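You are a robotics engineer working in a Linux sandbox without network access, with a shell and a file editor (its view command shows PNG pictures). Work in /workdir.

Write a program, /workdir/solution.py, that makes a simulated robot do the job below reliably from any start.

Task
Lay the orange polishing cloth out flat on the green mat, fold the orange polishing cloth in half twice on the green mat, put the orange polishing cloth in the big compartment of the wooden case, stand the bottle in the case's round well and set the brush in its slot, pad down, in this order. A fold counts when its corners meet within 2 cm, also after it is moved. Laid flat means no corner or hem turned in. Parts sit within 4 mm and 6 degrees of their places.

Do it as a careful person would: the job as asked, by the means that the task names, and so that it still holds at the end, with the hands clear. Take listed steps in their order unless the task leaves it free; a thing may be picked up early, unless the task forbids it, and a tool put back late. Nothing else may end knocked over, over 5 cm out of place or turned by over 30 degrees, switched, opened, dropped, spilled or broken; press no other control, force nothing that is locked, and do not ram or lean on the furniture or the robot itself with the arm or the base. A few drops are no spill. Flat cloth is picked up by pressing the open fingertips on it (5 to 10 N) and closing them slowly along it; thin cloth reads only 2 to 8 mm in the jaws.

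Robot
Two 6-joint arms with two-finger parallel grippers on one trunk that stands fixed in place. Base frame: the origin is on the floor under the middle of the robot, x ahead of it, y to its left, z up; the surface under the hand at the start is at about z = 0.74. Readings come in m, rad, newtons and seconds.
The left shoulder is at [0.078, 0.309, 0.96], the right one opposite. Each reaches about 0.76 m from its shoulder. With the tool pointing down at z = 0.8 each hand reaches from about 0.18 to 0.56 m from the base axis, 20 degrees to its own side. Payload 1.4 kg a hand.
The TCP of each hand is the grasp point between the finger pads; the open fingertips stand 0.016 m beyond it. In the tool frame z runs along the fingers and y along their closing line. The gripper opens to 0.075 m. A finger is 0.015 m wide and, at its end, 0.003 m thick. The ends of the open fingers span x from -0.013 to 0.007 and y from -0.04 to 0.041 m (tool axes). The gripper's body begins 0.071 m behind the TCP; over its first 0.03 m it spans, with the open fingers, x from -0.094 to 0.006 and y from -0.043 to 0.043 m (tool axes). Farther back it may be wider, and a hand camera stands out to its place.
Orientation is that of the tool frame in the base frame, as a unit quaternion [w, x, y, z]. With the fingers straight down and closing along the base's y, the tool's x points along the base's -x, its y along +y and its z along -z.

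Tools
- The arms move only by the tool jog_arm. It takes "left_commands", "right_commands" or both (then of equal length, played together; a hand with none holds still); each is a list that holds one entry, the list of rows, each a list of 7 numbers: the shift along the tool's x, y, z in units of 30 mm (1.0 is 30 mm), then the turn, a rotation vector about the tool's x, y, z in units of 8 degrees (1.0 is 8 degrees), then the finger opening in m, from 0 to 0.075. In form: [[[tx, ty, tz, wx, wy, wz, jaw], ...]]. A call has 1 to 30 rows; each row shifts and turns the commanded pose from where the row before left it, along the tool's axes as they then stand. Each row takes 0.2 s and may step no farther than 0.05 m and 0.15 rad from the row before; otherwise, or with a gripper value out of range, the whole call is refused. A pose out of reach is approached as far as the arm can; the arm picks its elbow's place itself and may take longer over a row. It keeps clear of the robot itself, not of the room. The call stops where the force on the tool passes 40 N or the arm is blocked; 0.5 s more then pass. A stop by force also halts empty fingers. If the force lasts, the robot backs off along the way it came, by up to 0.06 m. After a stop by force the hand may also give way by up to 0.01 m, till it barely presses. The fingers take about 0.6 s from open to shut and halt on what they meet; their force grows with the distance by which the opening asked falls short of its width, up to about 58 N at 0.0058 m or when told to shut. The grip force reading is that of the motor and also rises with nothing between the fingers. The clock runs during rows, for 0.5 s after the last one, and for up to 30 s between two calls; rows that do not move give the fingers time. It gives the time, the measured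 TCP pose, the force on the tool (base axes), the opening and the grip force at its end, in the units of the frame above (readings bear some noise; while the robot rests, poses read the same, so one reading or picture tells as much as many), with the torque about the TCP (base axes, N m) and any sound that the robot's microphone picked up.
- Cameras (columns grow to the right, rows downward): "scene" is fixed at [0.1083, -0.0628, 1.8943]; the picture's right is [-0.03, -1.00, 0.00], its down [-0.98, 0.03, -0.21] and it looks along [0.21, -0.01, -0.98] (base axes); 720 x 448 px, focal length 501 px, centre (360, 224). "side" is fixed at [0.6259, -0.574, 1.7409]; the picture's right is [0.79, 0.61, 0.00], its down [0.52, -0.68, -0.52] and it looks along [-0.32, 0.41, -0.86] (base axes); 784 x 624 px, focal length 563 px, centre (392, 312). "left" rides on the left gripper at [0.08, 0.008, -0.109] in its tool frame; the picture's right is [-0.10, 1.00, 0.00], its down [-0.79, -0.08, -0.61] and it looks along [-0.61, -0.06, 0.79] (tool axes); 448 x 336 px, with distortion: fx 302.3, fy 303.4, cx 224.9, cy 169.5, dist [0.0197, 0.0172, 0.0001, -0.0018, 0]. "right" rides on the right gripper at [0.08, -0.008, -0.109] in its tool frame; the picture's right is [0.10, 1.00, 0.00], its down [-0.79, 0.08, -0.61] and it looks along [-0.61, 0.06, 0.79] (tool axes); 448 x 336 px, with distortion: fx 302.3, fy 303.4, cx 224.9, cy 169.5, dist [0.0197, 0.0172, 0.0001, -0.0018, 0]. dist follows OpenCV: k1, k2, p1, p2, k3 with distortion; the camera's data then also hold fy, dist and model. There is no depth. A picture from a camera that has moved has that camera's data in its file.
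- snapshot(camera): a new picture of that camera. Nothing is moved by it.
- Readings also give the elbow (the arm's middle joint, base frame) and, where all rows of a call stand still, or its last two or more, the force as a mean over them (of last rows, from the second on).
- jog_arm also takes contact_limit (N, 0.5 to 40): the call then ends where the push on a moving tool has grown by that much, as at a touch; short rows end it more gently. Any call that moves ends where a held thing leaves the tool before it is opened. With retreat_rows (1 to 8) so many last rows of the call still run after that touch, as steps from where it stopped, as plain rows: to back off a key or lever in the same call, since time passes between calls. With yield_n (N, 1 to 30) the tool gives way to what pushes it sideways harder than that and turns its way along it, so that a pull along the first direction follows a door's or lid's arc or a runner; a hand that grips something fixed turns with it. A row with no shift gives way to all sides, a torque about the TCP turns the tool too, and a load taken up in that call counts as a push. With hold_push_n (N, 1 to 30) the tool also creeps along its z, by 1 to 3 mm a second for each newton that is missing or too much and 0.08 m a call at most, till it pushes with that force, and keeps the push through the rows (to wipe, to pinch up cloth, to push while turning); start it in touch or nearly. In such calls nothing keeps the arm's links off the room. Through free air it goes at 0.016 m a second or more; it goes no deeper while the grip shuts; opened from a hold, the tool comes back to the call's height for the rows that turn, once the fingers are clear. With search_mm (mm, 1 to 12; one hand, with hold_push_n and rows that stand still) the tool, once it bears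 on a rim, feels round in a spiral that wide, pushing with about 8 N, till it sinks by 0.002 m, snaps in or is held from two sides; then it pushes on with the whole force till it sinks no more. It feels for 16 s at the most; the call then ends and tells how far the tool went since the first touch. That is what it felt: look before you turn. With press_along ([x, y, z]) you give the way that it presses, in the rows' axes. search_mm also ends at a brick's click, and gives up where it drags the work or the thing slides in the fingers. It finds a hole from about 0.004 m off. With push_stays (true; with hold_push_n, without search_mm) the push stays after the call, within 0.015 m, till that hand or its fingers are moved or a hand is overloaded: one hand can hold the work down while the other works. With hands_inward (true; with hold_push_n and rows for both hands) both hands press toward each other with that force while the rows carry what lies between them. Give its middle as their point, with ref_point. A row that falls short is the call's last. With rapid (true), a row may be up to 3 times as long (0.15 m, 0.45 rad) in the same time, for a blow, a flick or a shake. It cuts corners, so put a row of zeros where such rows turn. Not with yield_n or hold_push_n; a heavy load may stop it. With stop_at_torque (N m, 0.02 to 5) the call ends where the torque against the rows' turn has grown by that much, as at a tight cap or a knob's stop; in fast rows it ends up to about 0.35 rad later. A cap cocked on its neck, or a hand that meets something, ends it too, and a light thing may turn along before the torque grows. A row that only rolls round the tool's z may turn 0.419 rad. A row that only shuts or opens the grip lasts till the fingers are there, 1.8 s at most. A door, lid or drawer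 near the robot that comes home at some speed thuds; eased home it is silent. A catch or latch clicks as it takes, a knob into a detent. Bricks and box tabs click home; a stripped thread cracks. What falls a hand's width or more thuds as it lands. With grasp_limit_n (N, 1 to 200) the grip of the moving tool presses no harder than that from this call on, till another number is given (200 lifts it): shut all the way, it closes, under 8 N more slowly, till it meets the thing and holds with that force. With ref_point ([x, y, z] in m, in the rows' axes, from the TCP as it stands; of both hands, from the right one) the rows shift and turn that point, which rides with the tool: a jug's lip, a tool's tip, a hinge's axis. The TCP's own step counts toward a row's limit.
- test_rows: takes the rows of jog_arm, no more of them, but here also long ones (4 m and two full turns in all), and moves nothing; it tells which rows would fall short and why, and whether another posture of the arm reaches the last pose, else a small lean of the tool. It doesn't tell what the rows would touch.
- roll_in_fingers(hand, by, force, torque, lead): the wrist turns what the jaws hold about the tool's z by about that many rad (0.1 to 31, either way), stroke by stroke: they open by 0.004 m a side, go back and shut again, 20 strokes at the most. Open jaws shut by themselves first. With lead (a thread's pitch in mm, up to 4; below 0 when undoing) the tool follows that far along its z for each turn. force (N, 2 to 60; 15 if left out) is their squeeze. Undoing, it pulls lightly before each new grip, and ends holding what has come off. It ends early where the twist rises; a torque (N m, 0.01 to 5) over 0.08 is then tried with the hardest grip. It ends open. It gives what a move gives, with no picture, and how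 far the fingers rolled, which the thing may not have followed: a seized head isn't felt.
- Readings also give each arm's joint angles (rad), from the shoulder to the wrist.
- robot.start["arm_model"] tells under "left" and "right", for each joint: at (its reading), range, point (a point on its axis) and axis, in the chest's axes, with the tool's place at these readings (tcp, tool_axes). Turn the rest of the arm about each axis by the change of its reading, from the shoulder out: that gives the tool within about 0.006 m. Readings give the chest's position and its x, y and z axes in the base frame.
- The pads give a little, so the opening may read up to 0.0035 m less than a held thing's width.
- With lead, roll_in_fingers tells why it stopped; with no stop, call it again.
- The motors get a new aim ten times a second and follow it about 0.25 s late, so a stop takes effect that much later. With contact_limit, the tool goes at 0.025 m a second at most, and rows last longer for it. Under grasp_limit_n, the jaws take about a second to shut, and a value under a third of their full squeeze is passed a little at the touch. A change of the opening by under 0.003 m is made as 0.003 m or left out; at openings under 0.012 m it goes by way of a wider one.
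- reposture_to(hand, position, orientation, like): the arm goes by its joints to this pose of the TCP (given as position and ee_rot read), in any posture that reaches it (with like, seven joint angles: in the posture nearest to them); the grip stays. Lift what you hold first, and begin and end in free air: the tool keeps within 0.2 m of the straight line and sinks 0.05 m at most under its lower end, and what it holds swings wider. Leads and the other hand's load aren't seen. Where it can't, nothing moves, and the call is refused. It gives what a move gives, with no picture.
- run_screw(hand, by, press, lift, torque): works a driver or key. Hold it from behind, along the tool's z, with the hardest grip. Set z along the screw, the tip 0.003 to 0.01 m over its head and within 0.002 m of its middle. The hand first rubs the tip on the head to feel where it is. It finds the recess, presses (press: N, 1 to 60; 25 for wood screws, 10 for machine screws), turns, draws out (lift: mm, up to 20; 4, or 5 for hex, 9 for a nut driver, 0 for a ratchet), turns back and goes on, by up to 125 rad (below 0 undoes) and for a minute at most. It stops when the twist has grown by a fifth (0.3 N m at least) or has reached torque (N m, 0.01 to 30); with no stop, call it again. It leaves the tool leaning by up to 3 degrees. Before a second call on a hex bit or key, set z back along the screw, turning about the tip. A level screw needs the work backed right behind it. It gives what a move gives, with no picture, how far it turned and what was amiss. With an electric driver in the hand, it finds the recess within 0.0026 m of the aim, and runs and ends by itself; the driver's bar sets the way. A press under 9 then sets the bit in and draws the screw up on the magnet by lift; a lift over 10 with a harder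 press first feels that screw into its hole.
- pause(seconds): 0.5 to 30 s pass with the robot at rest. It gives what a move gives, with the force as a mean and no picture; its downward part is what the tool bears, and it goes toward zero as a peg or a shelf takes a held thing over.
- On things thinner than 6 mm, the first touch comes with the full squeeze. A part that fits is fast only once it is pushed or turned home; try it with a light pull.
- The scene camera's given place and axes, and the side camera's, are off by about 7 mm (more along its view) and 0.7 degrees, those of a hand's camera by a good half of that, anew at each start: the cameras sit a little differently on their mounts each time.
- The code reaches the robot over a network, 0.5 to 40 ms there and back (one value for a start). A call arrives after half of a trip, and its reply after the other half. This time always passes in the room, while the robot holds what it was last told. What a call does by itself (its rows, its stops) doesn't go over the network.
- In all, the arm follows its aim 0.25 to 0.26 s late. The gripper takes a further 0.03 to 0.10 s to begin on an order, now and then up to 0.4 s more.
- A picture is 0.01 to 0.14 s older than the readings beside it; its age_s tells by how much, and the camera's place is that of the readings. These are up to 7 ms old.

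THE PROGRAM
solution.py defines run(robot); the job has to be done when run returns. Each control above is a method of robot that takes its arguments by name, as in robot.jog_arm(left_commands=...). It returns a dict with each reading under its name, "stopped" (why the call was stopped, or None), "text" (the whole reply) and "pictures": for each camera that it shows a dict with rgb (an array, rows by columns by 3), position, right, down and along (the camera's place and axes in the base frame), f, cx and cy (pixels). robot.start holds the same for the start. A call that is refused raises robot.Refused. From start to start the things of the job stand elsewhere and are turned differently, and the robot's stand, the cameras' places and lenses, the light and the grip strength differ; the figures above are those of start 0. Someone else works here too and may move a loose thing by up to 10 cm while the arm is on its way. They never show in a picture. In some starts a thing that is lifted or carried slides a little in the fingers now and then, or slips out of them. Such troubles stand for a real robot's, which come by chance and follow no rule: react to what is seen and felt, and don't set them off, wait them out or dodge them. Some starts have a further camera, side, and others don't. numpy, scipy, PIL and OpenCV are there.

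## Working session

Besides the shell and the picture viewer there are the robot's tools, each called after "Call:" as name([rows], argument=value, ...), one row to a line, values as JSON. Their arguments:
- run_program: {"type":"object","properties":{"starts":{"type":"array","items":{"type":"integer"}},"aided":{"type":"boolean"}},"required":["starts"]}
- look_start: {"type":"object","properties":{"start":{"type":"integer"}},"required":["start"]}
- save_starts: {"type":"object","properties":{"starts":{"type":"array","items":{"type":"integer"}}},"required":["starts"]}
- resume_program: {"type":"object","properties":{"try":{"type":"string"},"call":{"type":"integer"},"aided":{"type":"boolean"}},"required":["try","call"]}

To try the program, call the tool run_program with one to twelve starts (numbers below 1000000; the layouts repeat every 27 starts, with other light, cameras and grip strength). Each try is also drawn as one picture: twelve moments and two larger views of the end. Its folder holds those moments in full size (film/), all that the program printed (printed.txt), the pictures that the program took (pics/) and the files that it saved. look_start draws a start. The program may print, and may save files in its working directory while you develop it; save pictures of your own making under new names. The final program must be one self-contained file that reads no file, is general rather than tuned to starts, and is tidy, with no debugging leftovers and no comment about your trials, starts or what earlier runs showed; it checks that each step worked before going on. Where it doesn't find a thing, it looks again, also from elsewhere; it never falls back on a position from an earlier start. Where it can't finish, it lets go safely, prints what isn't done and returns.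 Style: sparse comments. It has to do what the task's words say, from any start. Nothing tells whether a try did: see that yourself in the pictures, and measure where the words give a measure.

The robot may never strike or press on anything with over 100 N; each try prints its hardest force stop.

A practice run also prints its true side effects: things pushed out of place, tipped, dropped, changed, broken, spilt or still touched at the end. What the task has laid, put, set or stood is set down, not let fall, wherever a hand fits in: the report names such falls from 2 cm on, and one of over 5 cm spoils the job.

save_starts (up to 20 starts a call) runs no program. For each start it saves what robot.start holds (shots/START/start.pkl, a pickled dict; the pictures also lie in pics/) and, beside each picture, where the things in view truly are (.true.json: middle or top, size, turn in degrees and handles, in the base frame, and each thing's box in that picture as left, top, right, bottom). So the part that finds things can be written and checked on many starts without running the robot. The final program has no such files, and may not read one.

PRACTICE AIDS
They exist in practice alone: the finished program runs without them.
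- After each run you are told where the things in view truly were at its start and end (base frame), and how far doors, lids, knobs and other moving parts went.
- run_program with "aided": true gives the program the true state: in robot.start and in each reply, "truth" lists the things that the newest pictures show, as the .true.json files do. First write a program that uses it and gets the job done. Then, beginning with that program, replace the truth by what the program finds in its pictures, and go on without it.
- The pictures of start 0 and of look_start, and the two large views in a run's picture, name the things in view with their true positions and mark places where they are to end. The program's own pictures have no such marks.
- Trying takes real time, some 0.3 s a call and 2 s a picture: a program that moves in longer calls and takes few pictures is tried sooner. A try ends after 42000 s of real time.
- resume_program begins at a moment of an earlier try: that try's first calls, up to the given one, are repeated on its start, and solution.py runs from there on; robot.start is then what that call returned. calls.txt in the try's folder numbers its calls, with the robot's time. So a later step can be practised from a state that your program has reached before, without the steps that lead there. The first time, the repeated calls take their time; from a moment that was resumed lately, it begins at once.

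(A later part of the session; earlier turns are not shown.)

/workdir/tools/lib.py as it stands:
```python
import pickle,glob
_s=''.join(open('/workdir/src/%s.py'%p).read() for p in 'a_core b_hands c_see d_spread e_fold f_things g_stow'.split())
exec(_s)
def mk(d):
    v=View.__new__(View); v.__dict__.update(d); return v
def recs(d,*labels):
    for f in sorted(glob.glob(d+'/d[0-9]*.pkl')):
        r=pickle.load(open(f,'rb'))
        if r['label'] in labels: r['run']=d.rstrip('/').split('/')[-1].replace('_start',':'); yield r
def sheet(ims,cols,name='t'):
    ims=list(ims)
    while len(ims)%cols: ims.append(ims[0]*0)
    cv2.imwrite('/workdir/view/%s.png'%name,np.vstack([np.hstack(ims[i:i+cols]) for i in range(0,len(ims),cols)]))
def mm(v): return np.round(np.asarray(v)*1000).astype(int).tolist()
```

Call:
run_program(starts=[54,56,57,59,60,63,64,66,75,80], aided=true)

```text
start 54: the program ran to its end; ended at 522 s after 282 calls; force stops 0; side effects: care cloth is still touched; picture: runs/208_start54/film.png
truly, at the start (base frame, m): orange polishing cloth middle [0.447, -0.444, 0.756], its own corners [[0.411, -0.342, 0.741], [0.452, -0.416, 0.741], [0.53, -0.51, 0.741], [0.487, -0.414, 0.741]], 26% lying open; green mat top [0.475, -0.155, 0.74], turned -90.0 degrees; big compartment of the wooden case top [0.435, 0.198, 0.75], turned -90.0 degrees; cleaner bottle middle [0.5, 0.435, 0.789], turned -43.0 degrees; record brush middle [0.399, 0.332, 0.76], turned -81.0 degrees; cleaning job tray middle [0.435, 0.21, 0.747], turned -90.0 degrees; wooden case middle [0.435, 0.168, 0.758], turned -90.0 degrees
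truly, at the end (base frame, m): orange polishing cloth middle [0.439, -0.141, 0.741], its own corners [[0.553, -0.013, 0.741], [0.572, -0.263, 0.749], [0.331, -0.265, 0.741], [0.329, -0.035, 0.741]], 94% lying open; green mat top [0.475, -0.155, 0.74], turned -90.0 degrees; big compartment of the wooden case top [0.435, 0.198, 0.75], turned -90.0 degrees; cleaner bottle middle [0.5, 0.435, 0.789], turned -43.0 degrees; record brush middle [0.399, 0.332, 0.76], turned -81.0 degrees; wooden case middle [0.435, 0.168, 0.758], turned -90.0 degrees; cleaning job tray middle [0.435, 0.21, 0.747], turned -90.0 degrees
truly, parts that move: channel one fader slides from 0 (shut) to 70 (open) mm: 0 at the start, 0 to 0 on the way, 0 at the end; channel two fader slides from 0 (shut) to 70 (open) mm: 8 at the start, 8 to 8 on the way, 8 at the end; channel three fader slides from 0 (shut) to 70 (open) mm: 4 at the start, 4 to 4 on the way, 4 at the end; channel four fader slides from 0 (shut) to 70 (open) mm: 0 at the start, 0 to 0 on the way, 0 at the end; rack amplifier power switch turns from -13 (shut) to 13 (open) degrees: -13 at the start, -13 to -13 on the way, -13 at the end

start 56: the program ran to its end; ended at 521 s after 282 calls; force stops 0; side effects: none; picture: runs/208_start56/film.png
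truly, at the start (base frame, m): orange polishing cloth middle [0.508, -0.236, 0.757], its own corners [[0.471, -0.146, 0.741], [0.516, -0.216, 0.741], [0.597, -0.288, 0.741], [0.5, -0.174, 0.776]], 23% lying open; green mat top [0.525, -0.005, 0.74], turned -90.0 degrees; big compartment of the wooden case top [0.485, 0.348, 0.75], turned -90.0 degrees; cleaner bottle middle [0.54, 0.547, 0.789], turned 124.0 degrees; record brush middle [0.449, 0.482, 0.76], turned -81.0 degrees; cleaning job tray middle [0.485, 0.36, 0.747], turned -90.0 degrees; wooden case middle [0.485, 0.318, 0.758], turned -90.0 degrees
truly, at the end (base frame, m): orange polishing cloth middle [0.552, -0.02, 0.742], its own corners [[0.435, -0.132, 0.741], [0.426, 0.105, 0.741], [0.665, 0.099, 0.741], [0.679, -0.149, 0.751]], 91% lying open; green mat top [0.525, -0.005, 0.74], turned -90.0 degrees; big compartment of the wooden case top [0.485, 0.348, 0.75], turned -90.0 degrees; cleaner bottle middle [0.54, 0.547, 0.789], turned 124.0 degrees; record brush middle [0.449, 0.482, 0.76], turned -81.0 degrees; wooden case middle [0.485, 0.318, 0.758], turned -90.0 degrees; cleaning job tray middle [0.485, 0.36, 0.747], turned -90.0 degrees
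truly, parts that move: channel one fader slides from 0 (shut) to 70 (open) mm: 0 at the start, 0 to 0 on the way, 0 at the end; channel two fader slides from 0 (shut) to 70 (open) mm: 8 at the start, 8 to 8 on the way, 8 at the end; channel three fader slides from 0 (shut) to 70 (open) mm: 4 at the start, 4 to 4 on the way, 4 at the end; channel four fader slides from 0 (shut) to 70 (open) mm: 0 at the start, 0 to 0 on the way, 0 at the end; channel five fader slides from 0 (shut) to 70 (open) mm: 8 at the start, 8 to 8 on the way, 8 at the end; channel six fader slides from 0 (shut) to 70 (open) mm: 4 at the start, 4 to 4 on the way, 4 at the end

start 57: the program ran to its end; ended at 246 s after 152 calls; force stops 0; side effects: none; picture: runs/208_start57/film.png
truly, at the start (base frame, m): orange polishing cloth middle [0.541, -0.464, 0.759], its own corners [[0.508, -0.372, 0.741], [0.549, -0.44, 0.741], [0.622, -0.532, 0.741], [0.56, -0.426, 0.76]], 24% lying open; green mat top [0.525, -0.155, 0.74], turned -90.0 degrees; big compartment of the wooden case top [0.485, 0.198, 0.75], turned -90.0 degrees; cleaner bottle middle [0.576, 0.42, 0.789], turned 148.0 degrees; record brush middle [0.449, 0.332, 0.76], turned -81.0 degrees; cleaning job tray middle [0.485, 0.21, 0.747], turned -90.0 degrees; wooden case middle [0.485, 0.168, 0.758], turned -90.0 degrees
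truly, at the end (base frame, m): orange polishing cloth middle [0.508, -0.119, 0.741], its own corners [[0.379, -0.245, 0.741], [0.383, 0.008, 0.741], [0.639, 0.005, 0.741], [0.63, -0.245, 0.741]], 98% lying open; green mat top [0.525, -0.155, 0.74], turned -90.0 degrees; big compartment of the wooden case top [0.485, 0.198, 0.75], turned -90.0 degrees; cleaner bottle middle [0.576, 0.42, 0.789], turned 148.0 degrees; record brush middle [0.449, 0.332, 0.76], turned -81.0 degrees; cleaning job tray middle [0.485, 0.21, 0.747], turned -90.0 degrees; wooden case middle [0.485, 0.168, 0.758], turned -90.0 degrees
truly, parts that move: channel one fader slides from 0 (shut) to 70 (open) mm: 0 at the start, 0 to 0 on the way, 0 at the end; channel three fader slides from 0 (shut) to 70 (open) mm: 4 at the start, 4 to 4 on the way, 4 at the end; channel four fader slides from 0 (shut) to 70 (open) mm: 0 at the start, 0 to 0 on the way, 0 at the end; channel six fader slides from 0 (shut) to 70 (open) mm: 4 at the start, 4 to 4 on the way, 4 at the end; effect fader slides from 0 (shut) to 70 (open) mm: 0 at the start, 0 to 0 on the way, 0 at the end

start 59: the program ran to its end; ended at 194 s after 128 calls; force stops 0; side effects: none; picture: runs/208_start59/film.png
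truly, at the start (base frame, m): orange polishing cloth middle [0.467, -0.252, 0.757], its own corners [[0.46, -0.148, 0.741], [0.478, -0.227, 0.741], [0.526, -0.345, 0.741], [0.504, -0.221, 0.75]], 23% lying open; green mat top [0.475, 0.045, 0.74], turned -90.0 degrees; big compartment of the wooden case top [0.435, 0.398, 0.75], turned -90.0 degrees; cleaner bottle middle [0.495, 0.646, 0.789], turned -20.0 degrees; record brush middle [0.399, 0.532, 0.76], turned -81.0 degrees; cleaning job tray middle [0.435, 0.41, 0.747], turned -90.0 degrees; wooden case middle [0.435, 0.368, 0.758], turned -90.0 degrees
truly, at the end (base frame, m): orange polishing cloth middle [0.464, 0.008, 0.741], its own corners [[0.591, -0.122, 0.741], [0.335, -0.119, 0.741], [0.337, 0.136, 0.747], [0.592, 0.133, 0.741]], 99% lying open; green mat top [0.475, 0.045, 0.74], turned -90.0 degrees; big compartment of the wooden case top [0.435, 0.398, 0.75], turned -90.0 degrees; cleaner bottle middle [0.495, 0.646, 0.789], turned -20.0 degrees; record brush middle [0.399, 0.532, 0.76], turned -81.0 degrees; cleaning job tray middle [0.435, 0.41, 0.747], turned -90.0 degrees; wooden case middle [0.435, 0.368, 0.758], turned -90.0 degrees; channel one fader middle [0.435, -0.597, 0.789], slid to 0.0 (shut 0.0, open 0.07); channel two fader middle [0.431, -0.628, 0.789], slid to 0.008 (shut 0.0, open 0.07); channel three fader middle [0.416, -0.654, 0.789], slid to 0.004 (shut 0.0, open 0.07); channel four fader middle [0.401, -0.681, 0.789], slid to 0.0 (shut 0.0, open 0.07); channel five fader middle [0.397, -0.712, 0.789], slid to 0.008 (shut 0.0, open 0.07); channel six fader middle [0.382, -0.738, 0.789], slid to 0.004 (shut 0.0, open 0.07); effect fader middle [0.367, -0.764, 0.789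], slid to 0.0 (shut 0.0, open 0.07); group fader middle [0.355, -0.796, 0.789], slid to 0.0 (shut 0.0, open 0.07); mixer effect mute button middle [0.385, -0.79, 0.787], slid to -0.0 (shut 0.0, open 0.002)
truly, parts that move: channel one fader slides from 0 (shut) to 70 (open) mm: 0 at the start, 0 to 0 on the way, 0 at the end; channel two fader slides from 0 (shut) to 70 (open) mm: 8 at the start, 8 to 8 on the way, 8 at the end; channel three fader slides from 0 (shut) to 70 (open) mm: 4 at the start, 4 to 4 on the way, 4 at the end; channel four fader slides from 0 (shut) to 70 (open) mm: 0 at the start, 0 to 0 on the way, 0 at the end; channel six fader slides from 0 (shut) to 70 (open) mm: 4 at the start, 4 to 4 on the way, 4 at the end; effect fader slides from 0 (shut) to 70 (open) mm: 0 at the start, 0 to 0 on the way, 0 at the end; channel five fader slides from 0 (shut) to 70 (open) mm: 8 at the start, 8 to 8 on the way, 8 at the end; group fader slides from 0 (shut) to 70 (open) mm: 0 at the start, 0 to 0 on the way, 0 at the end

start 60: the program ran to its end; ended at 521 s after 284 calls; force stops 0; side effects: none; picture: runs/208_start60/film.png
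truly, at the start (base frame, m): orange polishing cloth middle [0.467, -0.399, 0.757], its own corners [[0.415, -0.306, 0.741], [0.476, -0.368, 0.741], [0.572, -0.44, 0.741], [0.403, -0.442, 0.741]], 30% lying open; green mat top [0.475, -0.105, 0.74], turned -90.0 degrees; big compartment of the wooden case top [0.435, 0.248, 0.75], turned -90.0 degrees; cleaner bottle middle [0.499, 0.487, 0.789], turned 25.0 degrees; record brush middle [0.399, 0.382, 0.76], turned -81.0 degrees; cleaning job tray middle [0.435, 0.26, 0.747], turned -90.0 degrees; wooden case middle [0.435, 0.218, 0.758], turned -90.0 degrees
truly, at the end (base frame, m): orange polishing cloth middle [0.46, -0.096, 0.742], its own corners [[0.31, -0.007, 0.745], [0.525, -0.011, 0.749], [0.614, -0.177, 0.744], [0.375, -0.249, 0.748]], 88% lying open; green mat top [0.475, -0.105, 0.74], turned -90.0 degrees; big compartment of the wooden case top [0.435, 0.248, 0.75], turned -90.0 degrees; cleaner bottle middle [0.499, 0.487, 0.789], turned 25.0 degrees; record brush middle [0.399, 0.382, 0.76], turned -81.0 degrees; cleaning job tray middle [0.435, 0.26, 0.747], turned -90.0 degrees; wooden case middle [0.435, 0.218, 0.758], turned -90.0 degrees; channel one fader middle [0.434, -0.747, 0.789], slid to 0.0 (shut 0.0, open 0.07); channel two fader middle [0.431, -0.778, 0.789], slid to 0.008 (shut 0.0, open 0.07)
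truly, parts that move: channel one fader slides from 0 (shut) to 70 (open) mm: 0 at the start, 0 to 0 on the way, 0 at the end; channel two fader slides from 0 (shut) to 70 (open) mm: 8 at the start, 8 to 8 on the way, 8 at the end

start 63: the program ran to its end; ended at 262 s after 153 calls; force stops 0; side effects: none; picture: runs/208_start63/film.png
truly, at the start (base frame, m): orange polishing cloth middle [0.479, -0.374, 0.756], its own corners [[0.497, -0.263, 0.741], [0.505, -0.345, 0.741], [0.541, -0.465, 0.741], [0.406, -0.353, 0.741]], 30% lying open; green mat top [0.525, -0.105, 0.74], turned -90.0 degrees; big compartment of the wooden case top [0.485, 0.248, 0.75], turned -90.0 degrees; cleaner bottle middle [0.486, 0.496, 0.789], turned -94.0 degrees; record brush middle [0.449, 0.382, 0.76], turned -81.0 degrees; cleaning job tray middle [0.485, 0.26, 0.747], turned -90.0 degrees; wooden case middle [0.485, 0.218, 0.758], turned -90.0 degrees
truly, at the end (base frame, m): orange polishing cloth middle [0.511, -0.072, 0.741], its own corners [[0.383, -0.199, 0.741], [0.384, 0.055, 0.741], [0.641, 0.055, 0.741], [0.636, -0.197, 0.741]], 100% lying open; green mat top [0.525, -0.105, 0.74], turned -90.0 degrees; big compartment of the wooden case top [0.485, 0.248, 0.75], turned -90.0 degrees; cleaner bottle middle [0.486, 0.496, 0.789], turned -94.0 degrees; record brush middle [0.449, 0.382, 0.76], turned -81.0 degrees; cleaning job tray middle [0.485, 0.26, 0.747], turned -90.0 degrees; wooden case middle [0.485, 0.218, 0.758], turned -90.0 degrees; channel one fader middle [0.484, -0.748, 0.789], slid to 0.0 (shut 0.0, open 0.07)
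truly, parts that move: channel one fader slides from 0 (shut) to 70 (open) mm: 0 at the start, 0 to 0 on the way, 0 at the end; channel two fader slides from 0 (shut) to 70 (open) mm: 8 at the start, 8 to 8 on the way, 8 at the end; channel three fader slides from 0 (shut) to 70 (open) mm: 4 at the start, 4 to 4 on the way, 4 at the end

start 64: the program ran to its end; ended at 278 s after 166 calls; force stops 0; side effects: none; picture: runs/208_start64/film.png
truly, at the start (base frame, m): orange polishing cloth middle [0.471, -0.449, 0.757], its own corners [[0.434, -0.355, 0.741], [0.466, -0.429, 0.741], [0.555, -0.503, 0.741], [0.5, -0.4, 0.745]], 27% lying open; green mat top [0.475, -0.105, 0.74], turned -90.0 degrees; big compartment of the wooden case top [0.435, 0.248, 0.75], turned -90.0 degrees; cleaner bottle middle [0.495, 0.382, 0.794], turned -75.0 degrees; record brush middle [0.399, 0.382, 0.76], turned -81.0 degrees; cleaning job tray middle [0.435, 0.26, 0.747], turned -90.0 degrees; wooden case middle [0.435, 0.218, 0.758], turned -90.0 degrees
truly, at the end (base frame, m): orange polishing cloth middle [0.466, -0.072, 0.741], its own corners [[0.343, -0.204, 0.741], [0.598, -0.198, 0.744], [0.586, 0.057, 0.741], [0.334, 0.053, 0.742]], 100% lying open; green mat top [0.475, -0.105, 0.74], turned -90.0 degrees; big compartment of the wooden case top [0.435, 0.248, 0.75], turned -90.0 degrees; cleaner bottle middle [0.495, 0.382, 0.794], turned -75.0 degrees; record brush middle [0.399, 0.382, 0.76], turned -81.0 degrees; cleaning job tray middle [0.435, 0.26, 0.747], turned -90.0 degrees; wooden case middle [0.435, 0.218, 0.758], turned -90.0 degrees; channel one fader middle [0.434, -0.747, 0.789], slid to 0.0 (shut 0.0, open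 0.07); channel two fader middle [0.431, -0.778, 0.789], slid to 0.008 (shut 0.0, open 0.07)
truly, parts that move: channel one fader slides from 0 (shut) to 70 (open) mm: 0 at the start, 0 to 0 on the way, 0 at the end; channel two fader slides from 0 (shut) to 70 (open) mm: 8 at the start, 8 to 8 on the way, 8 at the end; channel three fader slides from 0 (shut) to 70 (open) mm: 4 at the start, 4 to 4 on the way, 4 at the end; channel four fader slides from 0 (shut) to 70 (open) mm: 0 at the start, 0 to 0 on the way, 0 at the end

start 66: the program ran to its end; ended at 521 s after 291 calls; force stops 0; side effects: none; picture: runs/208_start66/film.png
truly, at the start (base frame, m): orange polishing cloth middle [0.416, -0.271, 0.757], its own corners [[0.419, -0.165, 0.741], [0.415, -0.247, 0.741], [0.467, -0.361, 0.741], [0.456, -0.253, 0.741]], 25% lying open; green mat top [0.475, -0.005, 0.74], turned -90.0 degrees; big compartment of the wooden case top [0.435, 0.348, 0.75], turned -90.0 degrees; cleaner bottle middle [0.472, 0.583, 0.789], turned -25.0 degrees; record brush middle [0.399, 0.482, 0.76], turned -81.0 degrees; cleaning job tray middle [0.435, 0.36, 0.747], turned -90.0 degrees; wooden case middle [0.435, 0.318, 0.758], turned -90.0 degrees
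truly, at the end (base frame, m): orange polishing cloth middle [0.456, -0.002, 0.742], its own corners [[0.572, 0.136, 0.744], [0.331, 0.107, 0.741], [0.341, -0.14, 0.741], [0.577, -0.108, 0.757]], 92% lying open; green mat top [0.475, -0.005, 0.74], turned -90.0 degrees; big compartment of the wooden case top [0.435, 0.348, 0.75], turned -90.0 degrees; cleaner bottle middle [0.472, 0.583, 0.789], turned -25.0 degrees; record brush middle [0.399, 0.482, 0.76], turned -81.0 degrees; wooden case middle [0.435, 0.318, 0.758], turned -90.0 degrees; cleaning job tray middle [0.435, 0.36, 0.747], turned -90.0 degrees
truly, parts that move: channel one fader slides from 0 (shut) to 70 (open) mm: 0 at the start, 0 to 0 on the way, 0 at the end; channel two fader slides from 0 (shut) to 70 (open) mm: 8 at the start, 8 to 8 on the way, 8 at the end; channel three fader slides from 0 (shut) to 70 (open) mm: 4 at the start, 4 to 4 on the way, 4 at the end; channel four fader slides from 0 (shut) to 70 (open) mm: 0 at the start, 0 to 0 on the way, 0 at the end; channel five fader slides from 0 (shut) to 70 (open) mm: 8 at the start, 8 to 8 on the way, 8 at the end; channel six fader slides from 0 (shut) to 70 (open) mm: 4 at the start, 4 to 4 on the way, 4 at the end; effect fader slides from 0 (shut) to 70 (open) mm: 0 at the start, 0 to 0 on the way, 0 at the end

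start 75: the program ran to its end; ended at 520 s after 261 calls; force stops 0; side effects: care cloth is still touched; picture: runs/208_start75/film.png
truly, at the start (base frame, m): orange polishing cloth middle [0.498, -0.327, 0.757], its own corners [[0.483, -0.223, 0.741], [0.485, -0.309, 0.741], [0.556, -0.415, 0.741], [0.536, -0.292, 0.741]], 26% lying open; green mat top [0.575, -0.055, 0.74], turned -90.0 degrees; big compartment of the wooden case top [0.535, 0.298, 0.75], turned -90.0 degrees; cleaner bottle middle [0.585, 0.518, 0.789], turned -89.0 degrees; record brush middle [0.499, 0.432, 0.76], turned -81.0 degrees; cleaning job tray middle [0.535, 0.31, 0.747], turned -90.0 degrees
truly, at the end (base frame, m): orange polishing cloth middle [0.579, -0.036, 0.743], its own corners [[0.516, 0.116, 0.741], [0.669, 0.026, 0.746], [0.642, -0.19, 0.741], [0.421, -0.106, 0.741]], 81% lying open; green mat top [0.575, -0.055, 0.74], turned -90.0 degrees; big compartment of the wooden case top [0.535, 0.298, 0.75], turned -90.0 degrees; cleaner bottle middle [0.585, 0.518, 0.789], turned -89.0 degrees; record brush middle [0.499, 0.432, 0.76], turned -81.0 degrees; wooden case middle [0.535, 0.268, 0.758], turned -90.0 degrees; cleaning job tray middle [0.535, 0.31, 0.747], turned -90.0 degrees
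truly, parts that move: channel one fader slides from 0 (shut) to 70 (open) mm: 0 at the start, 0 to 0 on the way, 0 at the end; channel two fader slides from 0 (shut) to 70 (open) mm: 8 at the start, 8 to 8 on the way, 8 at the end; channel three fader slides from 0 (shut) to 70 (open) mm: 4 at the start, 4 to 4 on the way, 4 at the end; channel four fader slides from 0 (shut) to 70 (open) mm: 0 at the start, 0 to 0 on the way, 0 at the end; channel five fader slides from 0 (shut) to 70 (open) mm: 8 at the start, 8 to 8 on the way, 8 at the end; channel six fader slides from 0 (shut) to 70 (open) mm: 4 at the start, 4 to 4 on the way, 4 at the end; effect fader slides from 0 (shut) to 70 (open) mm: 0 at the start, 0 to 0 on the way, 0 at the end; group fader slides from 0 (shut) to 70 (open) mm: 0 at the start, 0 to 0 on the way, 0 at the end

start 80: the program ran to its end; ended at 521 s after 271 calls; force stops 0; side effects: none; picture: runs/208_start80/film.png
truly, at the start (base frame, m): orange polishing cloth middle [0.49, -0.536, 0.752], its own corners [[0.504, -0.432, 0.741], [0.511, -0.514, 0.741], [0.526, -0.588, 0.694], [0.519, -0.53, 0.752]], 20% lying open; green mat top [0.525, -0.155, 0.74], turned -90.0 degrees; big compartment of the wooden case top [0.485, 0.198, 0.75], turned -90.0 degrees; cleaner bottle middle [0.545, 0.332, 0.794], turned -75.0 degrees; record brush middle [0.449, 0.332, 0.76], turned -81.0 degrees; cleaning job tray middle [0.485, 0.21, 0.747], turned -90.0 degrees; wooden case middle [0.485, 0.168, 0.758], turned -90.0 degrees
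truly, at the end (base frame, m): orange polishing cloth middle [0.515, -0.125, 0.743], its own corners [[0.458, -0.244, 0.741], [0.573, -0.193, 0.741], [0.625, 0.007, 0.749], [0.376, -0.016, 0.741]], 87% lying open; green mat top [0.525, -0.155, 0.74], turned -90.0 degrees; big compartment of the wooden case top [0.485, 0.198, 0.75], turned -90.0 degrees; cleaner bottle middle [0.545, 0.332, 0.794], turned -75.0 degrees; record brush middle [0.449, 0.332, 0.76], turned -81.0 degrees; wooden case middle [0.485, 0.168, 0.758], turned -90.0 degrees; cleaning job tray middle [0.485, 0.21, 0.747], turned -90.0 degrees
truly, parts that move: channel one fader slides from 0 (shut) to 70 (open) mm: 0 at the start, 0 to 0 on the way, 0 at the end; channel two fader slides from 0 (shut) to 70 (open) mm: 8 at the start, 8 to 8 on the way, 8 at the end; channel three fader slides from 0 (shut) to 70 (open) mm: 4 at the start, 4 to 4 on the way, 4 at the end; channel four fader slides from 0 (shut) to 70 (open) mm: 0 at the start, 0 to 0 on the way, 0 at the end; channel five fader slides from 0 (shut) to 70 (open) mm: 8 at the start, 8 to 8 on the way, 8 at the end
```

```bash
cd /workdir; python3 tools/rounds.py '208_*'
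```

```text
208_start54 
     a.24@53
     R:c2~76/w22 t25@68 L:c0~0/w22 h27 fo@89 R:c1~1/w22 h21 ly202 a.99@122
     W45:94 m12 m17 m12 FLIP L:c0~3/w18 R:c1~6/w18 h23 a.81@164
     W0:77 W273:78 W75:92 W153:93 FLIP L:c3~17/w19 R:c2~2/w22 h20 a.76@217
     W3:91 W42:94 W39:94 FLIP L:c0~3/w21 R:c1~1/w22 h23 a.88@262
     W0:93 W336:89 EXC <run_path>.Failed: dev limit [('main', 2314), ('spread', 1449), ('smooth', 1416), ('ba
208_start56 
     a.23@53
     R:c0~10/w42 t20@69 L:c2~1/w22 h24 fo@90 R:c1~1/w28 R:c1~14/w26 R:c1~18/w26 h13 ly82 h14 a.33@135
     W-41c:60 W273:65 W29:81 W87:84 W111:89 W96:92 W168:93 FLIP L:c1~18/w19 R:c0~1/w19 h21 a.62@212
     W171:66 W174:76 W183:76 W3:79 FLIP L:c2~1/w22 R:c3~0/w22 h23 a.81@265
     W0:91 W330:92 m16 EXC <run_path>.Failed: dev limit [('main', 2314), ('spread', 1451), ('stretch', 1314), ('d
208_start57 
     a.23@53
     R:c2~79/w31 t23@68 L:c1~6/w16 h22 fo@87 R:c0~3/w23 h21 ly195 a.76@122
     W84:80 W291:91 m20 m9 m5 FLAT@152,246s
208_start59 
     a.23@53
     R:c0~7/w20 t27@69 L:c2~0/w23 h27 fo@88 R:c1~1/w20 h20 ly206 a.99@121
     m4 m4 FLAT@128,194s
208_start60 
     a.30@53
     R:c3~1/w18 t20@69 L:c0~3/w22 h17 fo@87 a.47@108
     W6:69 W111:78 W248:75 W111:78 W192:78 W318:78 W141:78 FLIP L:c1~44/w23 R:c2~49/w20 h11 a.42@185
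     W0:69 W81:74 W84:76 W276:76 W183:80 W36:80 W40c:81 W6:85 FLIP a.85@270
     W96:87 EXC <run_path>.Failed: dev limit [('main', 2314), ('spread', 1449), ('smooth', 1418), ('su
208_start63 
     a.29@53
     R:c3~2/w18 t27@69 L:c1~1/w5 L:c1~2/w18 STOP {the left hand lost its hold} t27@92 L:c1~5/w21 h28 fo@112 R:c0~15/w23 h20 ly191 a1.01@146
     m4 m2 FLAT@153,262s
208_start64 
     a.26@53
     R:c0~8/w22 t24@69 L:c2~0/w25 h26 fo@89 R:c1~2/w22 h20 ly172 a.89@122
     FLIP L:c2~4/w22 R:c1~0/w22 h23 a.81@142
     W357:84 W78:92 m14 m3 FLAT@166,278s
208_start66 
     a.24@53
     R:c2~3/w19 t24@68 L:c0~88/w22 h20 fo@86 R:c2~13/w41 R:c2~13/w33 R:c3~13/w26 h15 ly24 h15 a.33@132
     W-11c:42 W186:45 W189:47 W29:61 W24:61 W207:61 FLIP STOP L:c1~1/w7 R:c2~11/w22 L:c1~5/w22 h21 a.63@214
     W3:88 m18 m27 m19 FLIP L:c0~4/w22 R:c3~14/w22 h22 a.66@257
     W192:71 W186:69 W354:82 W63:91 EXC <run_path>.Failed: dev limit [('main', 2314), ('spread', 1449), ('smooth', 1416), ('ba
208_start75 
     a.24@53
     R:c2~66/w22 t24@68 L:c0~15/w28 h23 fo@87 a.34@93
     W183:41 W-17c:54 W204:52 W90:56 W312:60 W66:62 W119:65 W303:66 W3:67 W114:69 FLIP L:c1~38/w22 R:c2~1/w18 h23 a.41@194
     W174:49 W177:48 W0:61 W156:62 W24:75 W153:78 W159:79 W27:83 EXC <run_path>.Failed: dev limit [('main', 2314), ('spread', 1449), ('smooth', 1416), ('ba
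208_start80 
     a.17@53
     R:c0~6/w41 t20@69 notoolL[18,44] t20@76 L:c2~54/w23 h19 fo@95 a.40@101
     W30c:78 W0:91 W239:87 m24 m15 m19 FLIP L:c2~1/w20 R:c1~17/w20 h21 a.61@161
     W189:62 W3:78 W66:87 W294:89 W333:88 W5c:94 FLIP L:c3~3/w20 R:c0~2/w23 h22 a.87@231
     W0:90 FLIP L:c2~6/w23 R:c1~16/w20 h20 a.64@260
     W0:86 EXC <run_path>.Failed: dev limit [('main', 2314), ('spread', 1449), ('smooth', 1416), ('ba
```

```bash
cd /workdir && S=0.46 G=1 python3 tools/fp.py survey 8 230 208_start56:175:999 208_start66:213:999 208_start80:105:999 208_start64:121:999
```

```text
(no output)
```

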